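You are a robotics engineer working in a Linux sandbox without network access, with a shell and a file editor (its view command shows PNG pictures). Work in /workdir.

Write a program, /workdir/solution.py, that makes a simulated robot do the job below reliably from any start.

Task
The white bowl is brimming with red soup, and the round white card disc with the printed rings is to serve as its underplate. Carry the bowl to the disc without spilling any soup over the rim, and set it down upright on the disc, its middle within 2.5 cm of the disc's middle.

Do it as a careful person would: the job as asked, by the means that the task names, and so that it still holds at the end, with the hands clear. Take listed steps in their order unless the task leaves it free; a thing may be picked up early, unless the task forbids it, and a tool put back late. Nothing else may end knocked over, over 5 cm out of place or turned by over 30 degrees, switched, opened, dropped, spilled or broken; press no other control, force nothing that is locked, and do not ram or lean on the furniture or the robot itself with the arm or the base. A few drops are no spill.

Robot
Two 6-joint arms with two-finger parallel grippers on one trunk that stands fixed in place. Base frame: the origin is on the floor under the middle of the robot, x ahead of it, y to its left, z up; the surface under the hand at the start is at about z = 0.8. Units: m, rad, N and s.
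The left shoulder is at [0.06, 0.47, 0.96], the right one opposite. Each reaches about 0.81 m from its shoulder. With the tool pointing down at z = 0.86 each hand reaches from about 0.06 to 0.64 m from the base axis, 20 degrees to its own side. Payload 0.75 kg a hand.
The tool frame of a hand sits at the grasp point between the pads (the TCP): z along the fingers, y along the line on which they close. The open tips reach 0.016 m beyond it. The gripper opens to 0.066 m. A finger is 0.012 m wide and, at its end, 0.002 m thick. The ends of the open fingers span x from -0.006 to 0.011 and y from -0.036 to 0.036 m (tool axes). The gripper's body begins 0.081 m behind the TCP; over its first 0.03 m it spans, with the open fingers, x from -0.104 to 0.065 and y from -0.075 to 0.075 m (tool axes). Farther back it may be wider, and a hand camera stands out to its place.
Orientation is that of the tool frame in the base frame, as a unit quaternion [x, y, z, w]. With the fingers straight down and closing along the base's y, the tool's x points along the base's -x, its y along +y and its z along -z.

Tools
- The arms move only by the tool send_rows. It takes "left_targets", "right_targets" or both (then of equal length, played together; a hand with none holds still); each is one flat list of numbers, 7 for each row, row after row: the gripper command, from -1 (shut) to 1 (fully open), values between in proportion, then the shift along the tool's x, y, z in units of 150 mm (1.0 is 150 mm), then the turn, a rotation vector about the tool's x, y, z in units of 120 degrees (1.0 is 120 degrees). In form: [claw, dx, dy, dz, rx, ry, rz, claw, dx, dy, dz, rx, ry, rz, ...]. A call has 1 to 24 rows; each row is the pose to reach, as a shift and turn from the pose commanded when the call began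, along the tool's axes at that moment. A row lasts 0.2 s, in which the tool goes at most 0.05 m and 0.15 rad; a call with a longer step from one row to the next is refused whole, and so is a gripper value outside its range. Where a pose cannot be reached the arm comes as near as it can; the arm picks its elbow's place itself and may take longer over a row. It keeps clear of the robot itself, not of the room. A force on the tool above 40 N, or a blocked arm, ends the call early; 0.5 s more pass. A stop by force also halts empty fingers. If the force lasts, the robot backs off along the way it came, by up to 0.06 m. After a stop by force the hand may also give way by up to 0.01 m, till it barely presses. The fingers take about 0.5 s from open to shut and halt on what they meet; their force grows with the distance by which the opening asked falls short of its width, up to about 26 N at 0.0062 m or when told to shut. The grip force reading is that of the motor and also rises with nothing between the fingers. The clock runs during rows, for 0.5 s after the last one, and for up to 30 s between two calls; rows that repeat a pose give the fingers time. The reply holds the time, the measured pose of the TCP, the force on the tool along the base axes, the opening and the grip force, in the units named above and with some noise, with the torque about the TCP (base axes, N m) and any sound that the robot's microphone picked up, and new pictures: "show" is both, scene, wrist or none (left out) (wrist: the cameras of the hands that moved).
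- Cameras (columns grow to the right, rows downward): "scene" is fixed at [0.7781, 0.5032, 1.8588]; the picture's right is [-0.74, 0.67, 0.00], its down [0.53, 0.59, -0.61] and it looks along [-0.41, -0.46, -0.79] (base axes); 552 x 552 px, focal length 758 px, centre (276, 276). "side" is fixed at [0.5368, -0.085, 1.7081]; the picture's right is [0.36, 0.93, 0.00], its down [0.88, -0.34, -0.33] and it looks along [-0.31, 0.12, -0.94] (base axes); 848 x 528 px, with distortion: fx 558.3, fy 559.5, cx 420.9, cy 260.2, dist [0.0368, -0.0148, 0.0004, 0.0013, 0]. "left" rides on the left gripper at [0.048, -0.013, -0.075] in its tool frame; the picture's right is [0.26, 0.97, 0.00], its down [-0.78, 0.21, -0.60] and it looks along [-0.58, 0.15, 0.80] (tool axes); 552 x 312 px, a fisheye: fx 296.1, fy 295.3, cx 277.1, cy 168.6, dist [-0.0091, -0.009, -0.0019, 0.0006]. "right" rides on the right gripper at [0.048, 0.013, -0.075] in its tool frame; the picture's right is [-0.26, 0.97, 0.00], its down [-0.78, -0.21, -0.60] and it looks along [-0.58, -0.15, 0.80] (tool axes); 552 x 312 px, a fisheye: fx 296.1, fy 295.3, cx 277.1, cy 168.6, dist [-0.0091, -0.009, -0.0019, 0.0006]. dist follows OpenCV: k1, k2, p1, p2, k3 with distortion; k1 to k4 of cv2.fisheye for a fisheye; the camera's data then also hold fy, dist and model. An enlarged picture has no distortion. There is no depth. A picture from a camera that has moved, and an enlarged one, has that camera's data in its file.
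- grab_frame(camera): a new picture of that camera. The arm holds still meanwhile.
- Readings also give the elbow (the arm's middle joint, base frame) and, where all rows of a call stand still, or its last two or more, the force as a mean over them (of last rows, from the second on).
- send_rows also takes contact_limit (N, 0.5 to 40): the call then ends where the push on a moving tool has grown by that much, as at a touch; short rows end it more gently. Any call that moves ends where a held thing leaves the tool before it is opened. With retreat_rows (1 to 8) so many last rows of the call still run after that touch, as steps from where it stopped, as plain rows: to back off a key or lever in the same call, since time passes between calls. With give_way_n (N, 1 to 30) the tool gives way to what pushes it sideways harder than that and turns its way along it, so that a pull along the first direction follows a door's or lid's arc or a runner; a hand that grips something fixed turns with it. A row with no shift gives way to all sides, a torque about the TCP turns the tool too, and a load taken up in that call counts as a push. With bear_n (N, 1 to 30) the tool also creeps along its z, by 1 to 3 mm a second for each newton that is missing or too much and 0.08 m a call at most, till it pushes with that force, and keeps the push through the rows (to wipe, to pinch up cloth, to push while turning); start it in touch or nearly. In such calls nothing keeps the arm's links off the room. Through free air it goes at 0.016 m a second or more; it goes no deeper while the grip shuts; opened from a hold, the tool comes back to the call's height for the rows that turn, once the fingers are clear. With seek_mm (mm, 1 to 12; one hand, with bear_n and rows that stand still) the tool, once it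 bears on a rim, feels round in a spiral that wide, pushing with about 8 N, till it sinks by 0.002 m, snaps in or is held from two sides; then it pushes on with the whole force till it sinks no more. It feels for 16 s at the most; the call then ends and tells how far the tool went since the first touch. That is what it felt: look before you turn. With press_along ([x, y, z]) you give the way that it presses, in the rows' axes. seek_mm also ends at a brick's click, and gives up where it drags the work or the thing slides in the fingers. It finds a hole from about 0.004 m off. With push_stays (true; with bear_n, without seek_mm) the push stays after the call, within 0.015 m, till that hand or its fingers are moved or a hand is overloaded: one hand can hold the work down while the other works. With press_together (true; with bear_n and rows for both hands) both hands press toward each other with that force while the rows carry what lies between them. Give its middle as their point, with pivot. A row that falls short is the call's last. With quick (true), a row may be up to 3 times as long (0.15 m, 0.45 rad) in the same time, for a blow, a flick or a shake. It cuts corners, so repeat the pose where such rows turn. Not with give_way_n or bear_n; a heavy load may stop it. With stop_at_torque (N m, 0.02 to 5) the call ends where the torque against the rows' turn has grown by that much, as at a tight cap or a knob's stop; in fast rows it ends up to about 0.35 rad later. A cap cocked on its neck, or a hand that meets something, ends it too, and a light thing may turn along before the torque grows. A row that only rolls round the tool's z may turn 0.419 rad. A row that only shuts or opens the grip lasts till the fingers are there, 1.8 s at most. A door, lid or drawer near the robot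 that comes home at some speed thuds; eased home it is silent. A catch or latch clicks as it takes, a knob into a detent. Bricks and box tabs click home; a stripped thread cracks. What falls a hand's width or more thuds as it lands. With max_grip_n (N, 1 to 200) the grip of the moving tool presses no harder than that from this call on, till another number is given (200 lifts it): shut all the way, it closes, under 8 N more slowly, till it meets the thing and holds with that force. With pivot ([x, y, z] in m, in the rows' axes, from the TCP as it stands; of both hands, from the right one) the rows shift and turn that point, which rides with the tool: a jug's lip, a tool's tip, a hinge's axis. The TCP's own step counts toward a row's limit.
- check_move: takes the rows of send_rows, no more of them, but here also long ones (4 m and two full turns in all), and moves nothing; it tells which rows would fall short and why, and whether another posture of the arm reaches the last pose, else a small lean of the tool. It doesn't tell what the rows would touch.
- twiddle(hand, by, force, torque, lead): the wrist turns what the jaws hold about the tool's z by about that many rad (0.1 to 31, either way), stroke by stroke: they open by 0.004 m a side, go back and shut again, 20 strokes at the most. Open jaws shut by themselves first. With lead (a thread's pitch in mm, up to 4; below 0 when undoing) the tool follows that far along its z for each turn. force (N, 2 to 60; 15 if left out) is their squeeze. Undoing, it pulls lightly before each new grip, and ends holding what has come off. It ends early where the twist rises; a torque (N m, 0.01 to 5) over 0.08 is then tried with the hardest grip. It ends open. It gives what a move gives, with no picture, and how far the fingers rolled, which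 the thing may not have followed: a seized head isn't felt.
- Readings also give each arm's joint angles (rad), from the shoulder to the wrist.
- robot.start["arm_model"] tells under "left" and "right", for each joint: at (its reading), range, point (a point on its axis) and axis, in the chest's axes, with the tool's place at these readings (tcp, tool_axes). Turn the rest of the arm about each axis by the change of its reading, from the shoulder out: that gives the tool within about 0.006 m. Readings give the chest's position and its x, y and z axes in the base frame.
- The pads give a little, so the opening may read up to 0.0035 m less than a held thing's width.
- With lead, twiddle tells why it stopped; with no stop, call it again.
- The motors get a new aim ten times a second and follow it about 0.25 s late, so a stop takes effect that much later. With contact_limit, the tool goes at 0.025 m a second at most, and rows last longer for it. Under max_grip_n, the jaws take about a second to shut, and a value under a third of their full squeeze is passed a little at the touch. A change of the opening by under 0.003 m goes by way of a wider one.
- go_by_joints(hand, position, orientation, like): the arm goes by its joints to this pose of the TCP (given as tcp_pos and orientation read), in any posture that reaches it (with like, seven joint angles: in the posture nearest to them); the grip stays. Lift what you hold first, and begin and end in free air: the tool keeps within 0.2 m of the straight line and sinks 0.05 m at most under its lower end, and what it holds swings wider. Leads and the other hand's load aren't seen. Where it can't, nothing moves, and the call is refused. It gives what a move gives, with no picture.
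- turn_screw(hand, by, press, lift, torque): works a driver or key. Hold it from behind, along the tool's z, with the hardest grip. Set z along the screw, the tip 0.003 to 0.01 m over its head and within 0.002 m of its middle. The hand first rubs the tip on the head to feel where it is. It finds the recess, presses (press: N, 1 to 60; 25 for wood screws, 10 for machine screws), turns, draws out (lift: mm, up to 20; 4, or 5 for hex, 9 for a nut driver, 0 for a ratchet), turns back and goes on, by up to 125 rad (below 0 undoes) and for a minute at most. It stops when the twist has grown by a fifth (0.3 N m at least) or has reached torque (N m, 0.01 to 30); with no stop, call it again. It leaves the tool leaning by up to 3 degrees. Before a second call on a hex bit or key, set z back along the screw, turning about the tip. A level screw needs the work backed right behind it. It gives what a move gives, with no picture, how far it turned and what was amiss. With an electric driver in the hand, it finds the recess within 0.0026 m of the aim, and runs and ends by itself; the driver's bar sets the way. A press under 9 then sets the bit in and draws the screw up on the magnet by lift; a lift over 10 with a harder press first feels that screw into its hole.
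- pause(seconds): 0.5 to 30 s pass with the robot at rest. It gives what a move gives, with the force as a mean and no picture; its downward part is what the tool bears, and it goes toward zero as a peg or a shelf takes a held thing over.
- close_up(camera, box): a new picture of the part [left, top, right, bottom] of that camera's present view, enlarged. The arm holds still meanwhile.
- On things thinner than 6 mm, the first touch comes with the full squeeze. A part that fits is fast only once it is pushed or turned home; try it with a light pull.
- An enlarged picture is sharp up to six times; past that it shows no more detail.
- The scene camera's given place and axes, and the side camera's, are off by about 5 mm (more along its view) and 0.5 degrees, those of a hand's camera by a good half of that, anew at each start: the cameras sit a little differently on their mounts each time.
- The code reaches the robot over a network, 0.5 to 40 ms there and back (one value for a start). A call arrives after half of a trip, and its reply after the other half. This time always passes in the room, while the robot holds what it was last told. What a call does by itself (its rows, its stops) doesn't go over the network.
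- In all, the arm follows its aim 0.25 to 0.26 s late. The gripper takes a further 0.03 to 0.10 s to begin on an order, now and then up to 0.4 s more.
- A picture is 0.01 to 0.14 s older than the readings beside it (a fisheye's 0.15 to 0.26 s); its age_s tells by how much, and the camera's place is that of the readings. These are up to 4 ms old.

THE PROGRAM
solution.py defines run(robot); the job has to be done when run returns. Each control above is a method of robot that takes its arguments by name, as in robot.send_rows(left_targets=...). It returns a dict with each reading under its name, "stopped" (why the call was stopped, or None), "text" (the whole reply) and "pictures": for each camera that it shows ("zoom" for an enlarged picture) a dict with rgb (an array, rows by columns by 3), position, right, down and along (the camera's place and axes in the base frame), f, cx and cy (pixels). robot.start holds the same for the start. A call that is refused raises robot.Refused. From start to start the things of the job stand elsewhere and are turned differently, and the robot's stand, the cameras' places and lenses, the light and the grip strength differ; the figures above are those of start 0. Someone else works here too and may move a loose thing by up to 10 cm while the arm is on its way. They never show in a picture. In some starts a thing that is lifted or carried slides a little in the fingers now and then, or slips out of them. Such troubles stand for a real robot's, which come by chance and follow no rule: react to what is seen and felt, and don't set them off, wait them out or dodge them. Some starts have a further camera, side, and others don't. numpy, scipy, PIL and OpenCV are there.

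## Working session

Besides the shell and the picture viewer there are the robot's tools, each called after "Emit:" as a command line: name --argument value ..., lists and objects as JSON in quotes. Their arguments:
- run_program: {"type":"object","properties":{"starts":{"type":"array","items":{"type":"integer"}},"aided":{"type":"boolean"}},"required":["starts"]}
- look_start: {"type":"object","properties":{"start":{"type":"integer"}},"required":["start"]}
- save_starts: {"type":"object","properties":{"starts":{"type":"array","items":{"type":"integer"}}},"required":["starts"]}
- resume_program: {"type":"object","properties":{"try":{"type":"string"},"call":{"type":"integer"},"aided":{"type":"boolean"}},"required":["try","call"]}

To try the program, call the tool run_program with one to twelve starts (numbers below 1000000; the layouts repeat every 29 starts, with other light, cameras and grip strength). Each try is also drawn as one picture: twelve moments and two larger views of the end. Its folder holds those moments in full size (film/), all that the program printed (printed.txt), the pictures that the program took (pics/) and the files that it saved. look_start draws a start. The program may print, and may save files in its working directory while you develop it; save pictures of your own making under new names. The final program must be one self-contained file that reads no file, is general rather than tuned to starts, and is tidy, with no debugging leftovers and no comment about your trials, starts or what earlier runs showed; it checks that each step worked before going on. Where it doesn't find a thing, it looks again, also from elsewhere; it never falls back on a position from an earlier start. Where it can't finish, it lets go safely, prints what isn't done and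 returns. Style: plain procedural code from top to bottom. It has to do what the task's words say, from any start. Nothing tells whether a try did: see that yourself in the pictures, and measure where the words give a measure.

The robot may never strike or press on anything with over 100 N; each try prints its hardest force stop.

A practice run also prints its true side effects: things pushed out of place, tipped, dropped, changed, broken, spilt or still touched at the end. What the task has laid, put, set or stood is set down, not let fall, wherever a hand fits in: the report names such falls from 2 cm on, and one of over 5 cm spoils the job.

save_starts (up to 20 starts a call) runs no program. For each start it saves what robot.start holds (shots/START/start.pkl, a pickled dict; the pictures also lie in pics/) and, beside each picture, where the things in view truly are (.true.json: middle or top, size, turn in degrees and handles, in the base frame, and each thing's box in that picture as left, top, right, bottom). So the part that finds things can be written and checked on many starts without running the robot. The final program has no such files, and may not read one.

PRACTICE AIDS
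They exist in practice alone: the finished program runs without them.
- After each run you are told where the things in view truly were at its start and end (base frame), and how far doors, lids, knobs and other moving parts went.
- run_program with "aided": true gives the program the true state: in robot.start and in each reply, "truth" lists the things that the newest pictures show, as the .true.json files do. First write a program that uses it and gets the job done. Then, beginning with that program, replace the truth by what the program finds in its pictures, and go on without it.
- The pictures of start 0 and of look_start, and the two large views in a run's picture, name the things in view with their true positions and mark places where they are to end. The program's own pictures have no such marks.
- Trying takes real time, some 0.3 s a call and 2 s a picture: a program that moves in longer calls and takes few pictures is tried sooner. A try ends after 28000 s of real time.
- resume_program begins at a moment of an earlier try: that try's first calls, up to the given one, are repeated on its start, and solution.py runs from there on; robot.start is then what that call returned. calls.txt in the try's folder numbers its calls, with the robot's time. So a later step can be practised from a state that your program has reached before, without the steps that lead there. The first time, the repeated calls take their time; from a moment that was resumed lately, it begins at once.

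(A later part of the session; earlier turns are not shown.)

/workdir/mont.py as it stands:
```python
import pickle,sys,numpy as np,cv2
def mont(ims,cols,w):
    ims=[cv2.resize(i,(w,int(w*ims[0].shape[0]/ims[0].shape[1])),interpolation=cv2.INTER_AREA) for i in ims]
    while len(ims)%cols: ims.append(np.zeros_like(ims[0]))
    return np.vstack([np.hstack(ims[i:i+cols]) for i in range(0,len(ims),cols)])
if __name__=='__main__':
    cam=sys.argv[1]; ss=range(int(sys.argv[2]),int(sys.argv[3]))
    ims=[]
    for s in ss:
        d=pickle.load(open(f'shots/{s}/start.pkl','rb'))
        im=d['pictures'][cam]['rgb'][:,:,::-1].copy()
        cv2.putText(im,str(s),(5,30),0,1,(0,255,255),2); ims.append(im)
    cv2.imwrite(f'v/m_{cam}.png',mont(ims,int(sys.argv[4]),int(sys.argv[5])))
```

```bash
cd /workdir && grep -v '^look' runs/022_start37/log.txt | cut -c1-190 | head -75; ls runs/022_start37/pics | grep png | tr '\n' ' '
```

```text
SURVEY [ 0.446 -0.158 0.851] [0.501 0.075 0.802] miss 239.1
standing 0.79 [ 0.443 -0.16 0.851] [(56, 60), (54, 60)]
h100 r t16 z935.2 el109 lag [ 0.1 -0.1 -0.3] F7 op66.0/0 | n 56 60 tilt [ 0.3 -0.1] c [ 1. 59.7 106.8] [-6. 14.6] at [ 453 -164 847] | [ 449 -158 826] 0 -83.0
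standing 0.53 [ 0.453 -0.163 0.847] [(56, 65), (56, 65)]
h45 r t19 z883.8 el110 lag [ 0. -0.1 0.1] F7 op66.0/0 | n 56 65 tilt [ 0. -0.2] c [-0.1 56.5 53.1] [-0.5 15.6] at [ 458 -167 849] | [ 449 -158 826] 0 -83.0
standing 0.19 [ 0.449 -0.159 0.849] [(56, 46)]
down r t23 z841.9 el100 lag [-0.3 -0.4 0.1] F15 op32.1/0 | n 56 46 tilt [-0. -0.] c [ 3.9 53.7 -0.7] [0.1 6.7] at [ 459 -168 849] | [ 449 -158 826] 0 -83.0
touch r t26 z841.9 el100 lag [-0.3 -0.4 0.3] F7 op7.1/23 | [ 450 -156 826] 0 -85.0
laid r t30 z839.7 el108 lag [-2. 0.6 -0.5] F16 op5.4/2 | [ 452 -155 826] 0 -88.0
held r t37 z839.5 el109 lag [-1.7 -0. 0.2] F3 op4.6/33 | n 37 47 tilt [ 0.4 -0. ] c [-3.7 56.6 6.7] [ 0.1 16. ] at [ 465 -170 849] | [ 453 -158 826] 0 -91.0
lift r t40 z839.8 el109 lag [-2.5 -0.1 0.3] F13 op4.6/32 | n 37 47 tilt [0.5 0.1] c [-3.7 56.5 6.4] [ 0. 15.8] at [ 464 -171 849] | [ 452 -158 826] 0 -91.0
lift r t42 z841.5 el109 lag [-2.7 -0.2 -0. ] F9 op4.6/33 | n 37 45 tilt [-0.2 0.8] c [-4.2 56.5 6.8] [-0.3 16.2] at [ 462 -173 850] | [ 450 -160 826] 1 -92.0
lift r t45 z843.8 el109 lag [-2.8 -0.3 -0.1] F15 op4.6/33 | n 37 46 tilt [-0. 0.6] c [-4.2 56.4 7.1] [-0.2 16.6] at [ 464 -173 852] | [ 452 -160 829] 1 -92.0
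lift r t48 z846.4 el109 lag [-2.9 -0.4 -0. ] F15 op4.6/33 | n 37 46 tilt [0.3 0.7] c [-4.2 56.7 7.2] [-0.2 16.6] at [ 464 -174 855] | [ 453 -162 832] 1 -92.0
lift r t51 z850.3 el109 lag [-2.9 -0.3 -0.1] F17 op4.6/33 | n 37 45 tilt [0.2 0.3] c [-4.5 56.6 7.2] [-0.5 16.6] at [ 465 -174 859] | [ 453 -161 836] 0 -92.0
lift r t54 z854.4 el109 lag [-2.9 -0.3 -0.1] F15 op4.6/33 | n 38 46 tilt [0.4 0.1] c [-4.5 56.3 7.6] [-0.2 16.6] at [ 464 -173 863] | [ 453 -161 840] 0 -92.0
plan [0.516 0.06 0.8 ] [ 0.42 -0.03]
carry r t59 z854.3 el106 lag [-0.8 -0.7 -0.3] F15 op4.6/33 | n 38 45 tilt [-0.1 0.1] c [-4. 56.5 7.5] [-0.3 16.7] at [ 452 -140 863] | [ 440 -126 840] 1 -95.0
carry r t63 z856.4 el103 lag [-0.6 -1.2 0.1] F9 op4.5/34 | n 34 33 tilt [ 0.4 -1.4] c [-5.7 56. 13. ] [-0.8 16.4] at [ 442 -104 859] | [430 -91 837] 1 -93.0
carry r t67 z862.8 el96 lag [-0.9 -1. 0.3] F14 op4.5/33 | n 34 27 tilt [-0.3 -0.4] c [-5.7 56.4 13.9] [-0.8 16.1] at [430 -64 864] | [418 -52 842] 2 -90.0
carry r t72 z864.1 el90 lag [-1. -0.9 -0. ] F15 op4.5/33 | n 35 27 tilt [ 0.3 -0. ] c [-6. 56.2 14.5] [-0.4 15.8] at [420 -31 864] | [407 -20 843] 2 -87.0
refits [(35, 22), (33, 19), (33, 18), (35, 23), (34, 23), (34, 17)]
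lower r t77 z854.8 el90 lag [-1.1 -0.3 -0.2] F2 op4.5/33 | n 35 23 tilt [0.7 0.7] c [-6.2 56.5 15. ] [ 0. 15.6] at [419 -31 854] | [406 -21 833] 2 -87.0
refits [(36, 22), (34, 18), (36, 23), (34, 18), (36, 26)]
lower r t83 z851.3 el91 lag [-0.9 -0.4 -0.2] F1 op4.5/33 | n 36 26 tilt [0.2 0.2] c [-5.7 56.5 15.3] [ 0.1 15.9] at [420 -29 851] | [406 -18 830] 2 -87.0
lower r t86 z847.5 el91 lag [-0.8 -0.6 0.3] F4 op4.5/33 | n 37 26 tilt [0.3 0.1] c [-6.2 56.1 14.7] [ 0. 15.9] at [420 -29 847] | [406 -18 826] 2 -87.0
lower r t88 z845.9 el91 lag [-0.7 -0.5 -0.1] F12 op4.3/33 | n 37 24 tilt [ 0.8 -0.8] c [-6.3 56. 13.1] [ 0.8 15. ] at [419 -29 847] | [406 -17 826] 1 -87.0
refits [(37, 23), (34, 20), (37, 24)]
lower r t92 z845.0 el91 lag [-0.5 -0.3 -0.5] F15 op4.3/33 | n 37 24 tilt [ 1.4 -1. ] c [-6.2 56. 12.8] [ 1.5 14.7] at [419 -28 847] | [407 -16 826] 0 -87.0
open r t96 z843.4 el91 lag [-0.8 -0.2 -0.2] F7 op11.6/0 | [407 -16 826] 0 -87.0
SURVEY [ 0.42 -0.032 0.849] [0.517 0.059 0.8 ] miss 132.9
standing 0.8 [ 0.403 -0.02 0.849] [(74, 62), (74, 62)]
h100 l t112 z940.4 el76 lag [ 0.7 -0.3 -0.4] F16 op66.3/0 | n 74 62 tilt [0.4 0.1] c [ -0.7 -36.2 103.1] [ -1.6 -15.4] at [406 -19 851] | [407 -16 826] 0 -87.0
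standing 0.5 [ 0.403 -0.017 0.851] [(58, 51), (58, 51)]
h45 l t115 z888.8 el83 lag [ 0.7 0.4 -0.6] F6 op66.3/0 | n 58 51 tilt [0.4 0.2] c [ -3.9 -52.7 54.9] [ 0.2 -15.7] at [408 -17 851] | [407 -16 826] 0 -87.0
standing 0.24 [ 0.402 -0.018 0.851] [(51, 41)]
down l t119 z843.6 el70 lag [ 0.4 0.1 -0.1] F17 op31.7/0 | n 51 41 tilt [0.2 0.1] c [ 3.8 -54. -0.8] [-0.1 -6.5] at [409 -16 851] | [407 -16 826] 0 -87.0
touch l t122 z843.5 el71 lag [ 0.5 -0. 0.1] F6 op6.4/20 | [408 -17 826] 0 -88.0
STOPPED stopped in row 19 (left hand): the held thing left the tool; the commanded pose is now the measured one
laid l t128 z839.5 el82 lag [-1.6 0.9 -0.5] F20 op4.8/5 | [408 -18 826] 0 -89.0
held l t134 z839.8 el82 lag [-1.4 0.5 -0.2] F15 op4.4/33 | n 33 37 tilt [0.3 0.1] c [ 5.2 -55.8 4. ] [ 0. -15.8] at [410 -17 852] | [407 -18 826] 0 -89.0
lift l t137 z840.3 el82 lag [-2. 0.2 -0. ] F14 op4.3/33 | n 34 37 tilt [ 0.3 -0.2] c [ 5.5 -56. 4.2] [ 0.2 -15.6] at [408 -17 852] | [405 -17 826] 0 -89.0
lift l t140 z841.0 el82 lag [-2.3 0.2 -0. ] F17 op4.3/33 | n 35 37 tilt [ 0.2 -0.7] c [ 5.3 -55.8 4.7] [ 0.1 -15.5] at [407 -16 852] | [403 -16 826] 1 -89.0
lift l t143 z842.3 el82 lag [-2.6 0.3 -0.7] F19 op4.4/33 | n 35 37 tilt [-0. -0.7] c [ 5.3 -55.7 4.6] [ 0.1 -15.8] at [406 -17 853] | [402 -17 827] 1 -89.0
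lift l t146 z843.9 el82 lag [-2.8 0.3 -0.7] F14 op4.4/33 | n 34 38 tilt [-0. -0.6] c [ 5.6 -55.8 4.8] [ 0.1 -15.9] at [405 -18 855] | [402 -18 829] 1 -89.0
lift l t149 z849.0 el82 lag [-2.8 0.4 -0.7] F18 op4.4/33 | n 33 37 tilt [ 0.1 -0.2] c [ 5.5 -55.5 4.8] [ 0.1 -15.9] at [406 -18 861] | [402 -19 834] 0 -89.0
lift l t152 z853.9 el83 lag [-2.6 0.1 0.1] F22 op4.4/32 | n 32 37 tilt [0.1 0.1] c [ 5.3 -55.4 4.5] [ -0.1 -16. ] at [405 -17 866] | [402 -19 840] 0 -89.0
plan [0.513 0.067 0.801] None
carry l t157 z852.2 el84 lag [-2.5 0. -0.5] F14 op4.4/34 | n 34 38 tilt [-0. -0.2] c [ 5.1 -55.9 4.7] [ 0.2 -15.8] at [438 12 864] | [434 11 838] 0 -80.0
carry l t162 z856.5 el82 lag [ 0.2 -0.5 -0.2] F15 op4.4/33 | n 33 39 tilt [ 0.2 -0.4] c [ 5.1 -55.9 4.6] [ 0.3 -16. ] at [475 42 868] | [472 40 842] 1 -74.0
carry l t166 z856.9 el82 lag [-2.7 0.4 -0.7] F16 op4.4/33 | n 34 29 tilt [0.1 0.1] c [ 5.5 -55.9 4.4] [ 0.5 -16. ] at [507 74 869] | [505 72 843] 0 -70.0
lower l t170 z847.2 el82 lag [-0.2 0.5 -1.2] F12 op4.4/33 | n 34 39 tilt [ 0. -0.7] c [ 5.7 -55.8 4.3] [ 0.5 -16.2] at [507 75 858] | [504 74 833] 1 -70.0
lower l t172 z846.5 el82 lag [ 0.1 0.2 -0.7] F4 op4.4/33 | n 34 34 tilt [-0.2 0.2] c [ 5.5 -56. 4.3] [ 0.3 -16.2] at [510 73 859] | [507 71 833] 1 -70.0
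lower l t175 z842.9 el82 lag [ 0.1 0.4 -1.1] F5 op4.4/33 | n 32 34 tilt [-0.3 0.1] c [ 5.3 -56. 4.4] [ 0.4 -16.1] at [510 73 855] | [507 72 829] 1 -70.0
lower l t178 z840.6 el82 lag [ 0.3 0.1 -0.6] F7 op4.4/33 | n 33 36 tilt [-0.1 0. ] c [ 5.4 -55.8 4.4] [ 0.4 -16. ] at [511 73 853] | [507 71 827] 1 -70.0
lower l t181 z840.5 el82 lag [ 0.6 0.2 -0.6] F12 op4.3/32 | n 32 35 tilt [-0.2 0.4] c [ 5.5 -55.6 4.5] [ 0.6 -16.3] at [511 72 853] | [508 70 827] 1 -70.0
lower l t184 z840.1 el82 lag [ 0.7 0.4 -1. ] F13 op4.3/33 | n 33 35 tilt [-0.1 0.6] c [ 5.6 -56. 4.3] [ 0.6 -16. ] at [512 72 853] | [509 69 827] 1 -70.0
open l t187 z837.3 el82 lag [ 0.3 0.5 -0.6] F12 op12.1/0 | [511 69 827] 0 -70.0
SURVEY [0.513 0.072 0.851] [0.507 0.077 0.802] miss 8.2
000_left.png 000_right.png 000_scene.png 000_side.png 005_scene.png 006_side.png 010_right.png 012_right.png 016_right.png 019_right.png 022_right.png 031_right.png 034_right.png 038_right.png 041_right.png 045_right.png 048_right.png 052_right.png 053_scene.png 054_side.png 057_right.png 058_scene.png 059_side.png 062_right.png 063_scene.png 064_side.png 067_right.png 068_scene.png 069_side.png 072_right.png 073_scene.png 074_side.png 077_right.png 079_right.png 082_right.png 085_right.png 087_right.png 090_right.png 093_right.png 097_right.png 100_right.png 102_right.png 107_right.png 114_scene.png 115_side.png 119_left.png 121_left.png 125_left.png 128_left.png 132_left.png 141_left.png 144_left.png 147_left.png 151_left.png 154_left.png 157_left.png 161_left.png 162_scene.png 163_side.png 166_left.png 167_scene.png 168_side.png 171_left.png 172_scene.png 173_side.png 176_left.png 177_scene.png 178_side.png 181_left.png 184_left.png 188_left.png 191_left.png 194_left.png 197_left.png 202_left.png 208_scene.png 209_side.png 
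```

View /workdir/runs/022_start37/film.png

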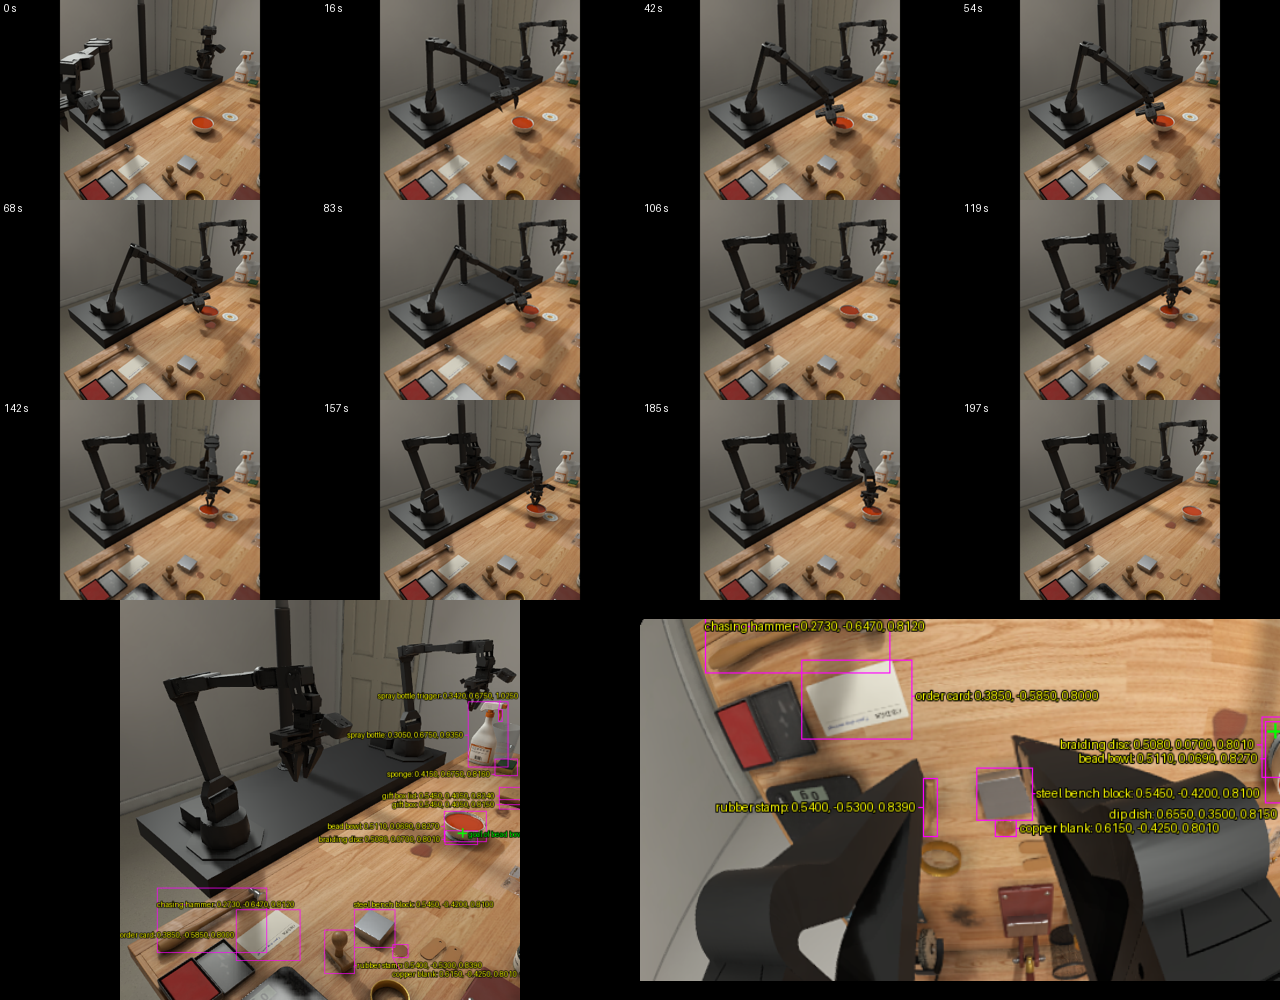

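```bash
cd /workdir && python3 - <<'E'
import cv2
from mont import mont
d='runs/022_start37/pics/'
ims=[]
for f in ['052_right','057_right','062_right','067_right','072_right','090_right']:
    im=cv2.imread(d+f+'.png');cv2.putText(im,f[:3],(5,25),0,.8,(0,255,255),2);ims.append(im)
cv2.imwrite('v/pm.png',mont(ims,2,640))
E
sed -n 52,75p runs/022_start37/calls.txt | cut -c1-200; for s in 11 14; do echo == $s; grep -v '^look\|^standing' runs/022_start$s/log.txt | grep -B6 -A8 'GRIP GAVE' | cut -c1-175; done
```

```text
52 62.1 s send_rows
53 63.0 s send_rows
54 63.0 s grab_frame
55 63.1 s grab_frame
56 63.5 s grab_frame
57 66.5 s send_rows
58 67.4 s send_rows
59 67.4 s grab_frame
60 67.5 s grab_frame
61 67.8 s grab_frame
62 70.7 s send_rows
63 71.6 s send_rows
64 71.6 s grab_frame
65 71.7 s grab_frame
66 72.0 s grab_frame
67 74.3 s send_rows
68 75.2 s send_rows
69 75.2 s grab_frame
70 76.3 s send_rows
71 76.3 s grab_frame
72 77.4 s send_rows
73 77.4 s grab_frame
74 79.5 s send_rows
75 80.4 s send_rows
== 11
lift r t40 z850.9 el141 lag [-1.4 -0.2 -0. ] F15 op3.7/33 | n 36 44 tilt [0.3 0.2] c [ 5.3 55. 9.8] [-0.4 16.4] at [ 370 -287 858] | [ 367 -289 831] 1 -6.0
lift r t43 z854.5 el141 lag [-1.4 -0.2 0.1] F15 op3.7/33 | n 41 43 tilt [0.2 0.1] c [ 5.3 55.2 10.2] [-0.3 16.4] at [ 369 -287 861] | [ 366 -289 835] 1 -6.0
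lift r t46 z858.6 el141 lag [-1.4 -0.2 0.1] F15 op3.7/33 | n 39 44 tilt [0.1 0.2] c [ 5.2 54.9 10.1] [-0.4 16.6] at [ 368 -288 865] | [ 364 -290 838] 1 -6.0
plan [0.469 0.092 0.802] [3.70000000e-01 1.66533454e-16]
refits [None, (34, 36), (15, 11)]
carry r t52 z859.3 el136 lag [ 0.6 -0.4 -0.2] F8 op3.7/33 | n 34 36 tilt [1. 0.1] c [ 3.8 54.5 23.5] [ 0.3 16.1] at [ 371 -240 853] | [ 367 -243 826] 1 -2.0
GRIP GAVE
lower r t55 z857.5 el136 lag [ 0.9 0.3 -0.5] F13 op3.7/33 | n 32 38 tilt [ 0.6 -0.7] c [ 4. 55.1 23.2] [ 0.5 15.6] at [ 371 -237 852] | [ 368 -241 826] 0 -3.0
lower r t58 z857.5 el136 lag [ 1.4 0.3 -0.5] F21 op3.7/33 | n 32 37 tilt [ 0.6 -0.7] c [ 4.1 54.7 24. ] [ 0.6 15.6] at [ 372 -236 852] | [ 369 -239 826] 0 -2.0
open r t62 z856.2 el136 lag [ 1.2 0.3 -0. ] F1 op11.6/0 | [ 369 -239 826] 0 -3.0
SURVEY [ 0.372 -0.238 0.851] [0.469 0.092 0.802] miss 344.1
h100 r t77 z943.3 el130 lag [ 0.6 0.4 -0.1] F8 op65.7/0 | n 62 61 tilt [-0.1 -0.1] c [ 4.5 53. 109.9] [-1.1 15. ] at [ 374 -236 853] | [ 369 -239 826] 0 -3.0
h45 r t80 z889.4 el134 lag [ 0.7 0.5 -0.4] F7 op65.7/0 | n 57 57 tilt [ 0.1 -0.1] c [ 3.5 53.2 55.3] [ 0. 15.7] at [ 373 -236 852] | [ 369 -239 826] 0 -3.0
down r t85 z845.0 el128 lag [ 0.7 -0.6 0.4] F12 op31.8/0 | n 53 43 tilt [-0. 0.1] c [ 3.9 53.3 1.9] [0.8 6.9] at [ 372 -236 851] | [ 369 -239 826] 0 -3.0
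touch r t89 z846.1 el127 lag [ 0.4 0. -0.2] F6 op6.0/5 | [ 371 -237 826] 0 -1.0
--
lift r t106 z850.8 el134 lag [-1.5 -0.3 0. ] F15 op3.4/33 | n 37 37 tilt [0.1 0.5] c [ 5. 54.8 10.6] [-0.2 15.5] at [ 369 -233 856] | [ 365 -236 830] 2 0.0
lift r t109 z853.8 el134 lag [-1.7 -0.1 -0.4] F14 op3.4/33 | n 37 38 tilt [0.3 0.3] c [ 5.1 55. 10.2] [-0.1 15.4] at [ 368 -233 860] | [ 364 -236 833] 2 1.0
lift r t112 z858.6 el134 lag [-1.6 -0.1 -0.1] F15 op3.4/33 | n 36 38 tilt [0.2 0.2] c [ 5.2 54.8 10.5] [-0.2 15.4] at [ 368 -233 865] | [ 365 -236 838] 1 1.0
plan [0.469 0.094 0.802] [ 0.39 -0.01]
refits [(11, 8), (42, 39), (12, 9)]
carry r t118 z859.0 el128 lag [ 0.3 -0.4 -0.4] F13 op3.6/33 | n 42 39 tilt [1.4 1.3] c [ 4.8 54.3 21.9] [ 1. 16.4] at [ 375 -190 853] | [ 372 -195 827] 3 2.0
GRIP GAVE
lower r t121 z855.2 el128 lag [ 0.7 0.2 -0.4] F9 op3.6/33 | n 36 37 tilt [ 0.6 -0.7] c [ 5.2 54.8 21.3] [ 1.3 15.6] at [ 376 -183 852] | [ 373 -188 826] 0 2.0
lower r t124 z855.1 el128 lag [1. 0.2 0.1] F9 op3.6/34 | n 35 38 tilt [ 0.7 -0.7] c [ 5.6 55.1 21.4] [ 1.7 15.4] at [ 376 -183 852] | [ 373 -188 826] 0 2.0
lower r t127 z855.1 el128 lag [ 1.5 0.3 -0.8] F20 op3.6/33 | n 35 40 tilt [ 0.6 -0.7] c [ 5. 54.7 21.7] [ 1.8 15.2] at [ 376 -183 851] | [ 373 -187 826] 0 2.0
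open r t131 z853.6 el128 lag [ 1.2 0.2 -0.1] F1 op11.4/0 | [ 374 -186 826] 0 2.0
SURVEY [ 0.377 -0.185 0.851] [0.469 0.094 0.802] miss 293.0
h100 r t146 z942.0 el123 lag [ 0.7 0.4 -0.2] F8 op65.5/0 | n 55 63 tilt [-0. -0.1] c [ 3.7 53.8 108. ] [-1.1 15.3] at [ 378 -182 853] | [ 374 -186 826] 0 2.0
h45 r t148 z889.8 el126 lag [ 0.7 0.4 -0.3] F8 op65.5/0 | n 60 57 tilt [-0.1 -0.2] c [ 2.5 53. 55.3] [ 0. 14.9] at [ 377 -182 852] | [ 374 -186 826] 0 2.0
down r t154 z845.1 el119 lag [ 0.5 -0.3 -0.1] F14 op32.0/0 | n 53 44 tilt [-0.1 0. ] c [ 3.8 52.6 1.5] [0.8 6.5] at [ 376 -183 851] | [ 374 -186 826] 0 2.0
== 14
lift l t56 z856.4 el59 lag [-3. -0.1 0.2] F32 op3.9/21 | n 42 46 tilt [-0.2 -0.3] c [ 4.3 -52.6 6.4] [ 0.4 -17. ] at [450 -72 869] | [449 -71 836] 1 7.0
lift l t59 z859.9 el59 lag [-3. -0. -0.] F25 op3.9/22 | n 38 41 tilt [1. 0.2] c [ 3.3 -51.8 11.8] [ 0.5 -16.7] at [450 -72 867] | [449 -71 834] 1 8.0
lift l t62 z862.1 el59 lag [-3.2 0.1 -0.7] F13 op3.9/22 | n 42 46 tilt [ 0.3 -0.5] c [ 4.4 -52.6 12.7] [ 1.3 -16.4] at [446 -72 868] | [445 -70 836] 1 7.0
lift l t64 z866.7 el59 lag [-3. -0.4 -0.4] F17 op3.9/22 | n 43 43 tilt [-0. -0.] c [ 4.4 -52.9 13. ] [ 1.6 -16.6] at [446 -74 873] | [445 -72 841] 1 8.0
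plan [0.571 0.069 0.807] None
carry l t70 z864.4 el64 lag [-3.3 0.8 -1.1] F33 op3.9/22 | n 39 44 tilt [0.2 0.2] c [ 4.5 -52.6 13.2] [ 1.5 -16.5] at [477 -38 870] | [476 -38 839] 1 17.0
GRIP GAVE
lower l t72 z856.4 el65 lag [-0. -0.2 -0.5] F20 op3.9/22 | n 39 45 tilt [0.8 0.2] c [ 4.4 -52.5 18.7] [ 2.1 -16.5] at [478 -38 857] | [477 -37 826] 1 17.0
lower l t75 z855.7 el65 lag [ 0.2 -0.3 -0.3] F10 op3.9/22 | n 38 42 tilt [0.6 0.6] c [ 4.3 -52.7 18.9] [ 2.5 -16. ] at [478 -39 856] | [478 -38 826] 0 18.0
lower l t78 z855.4 el65 lag [ 0.4 -0. -0.6] F9 op3.9/22 | n 38 44 tilt [0.5 0.9] c [ 4.6 -52.7 19.1] [ 2.5 -16.1] at [479 -40 856] | [478 -39 826] 0 18.0
open l t82 z855.7 el65 lag [ 0.4 -0.1 -0.4] F9 op12.2/0 | [478 -39 826] 0 18.0
SURVEY [ 0.479 -0.041 0.856] [0.571 0.069 0.807] miss 143.0
h100 l t99 z942.1 el59 lag [ 0.2 0.2 -0.9] F26 op66.0/0 | n 61 62 tilt [0.2 0.2] c [ 10.3 -59.5 102.8] [ -4. -13.1] at [474 -48 858] | [478 -39 826] 0 18.0
h45 l t102 z899.7 el61 lag [ 0.5 0.7 -0.7] F7 op66.0/0 | n 66 67 tilt [0.2 0.1] c [ -6.9 -46. 61. ] [ -0.2 -15.8] at [477 -44 857] | [478 -39 826] 0 18.0
down l t108 z842.8 el51 lag [ 0.6 -0.6 0.2] F32 op32.7/0 | n 53 38 tilt [ 0.4 -0.1] c [ 2.6 -57.1 -2.2] [ 0.4 -8.8] at [478 -40 857] | [478 -39 826] 0 18.0
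```

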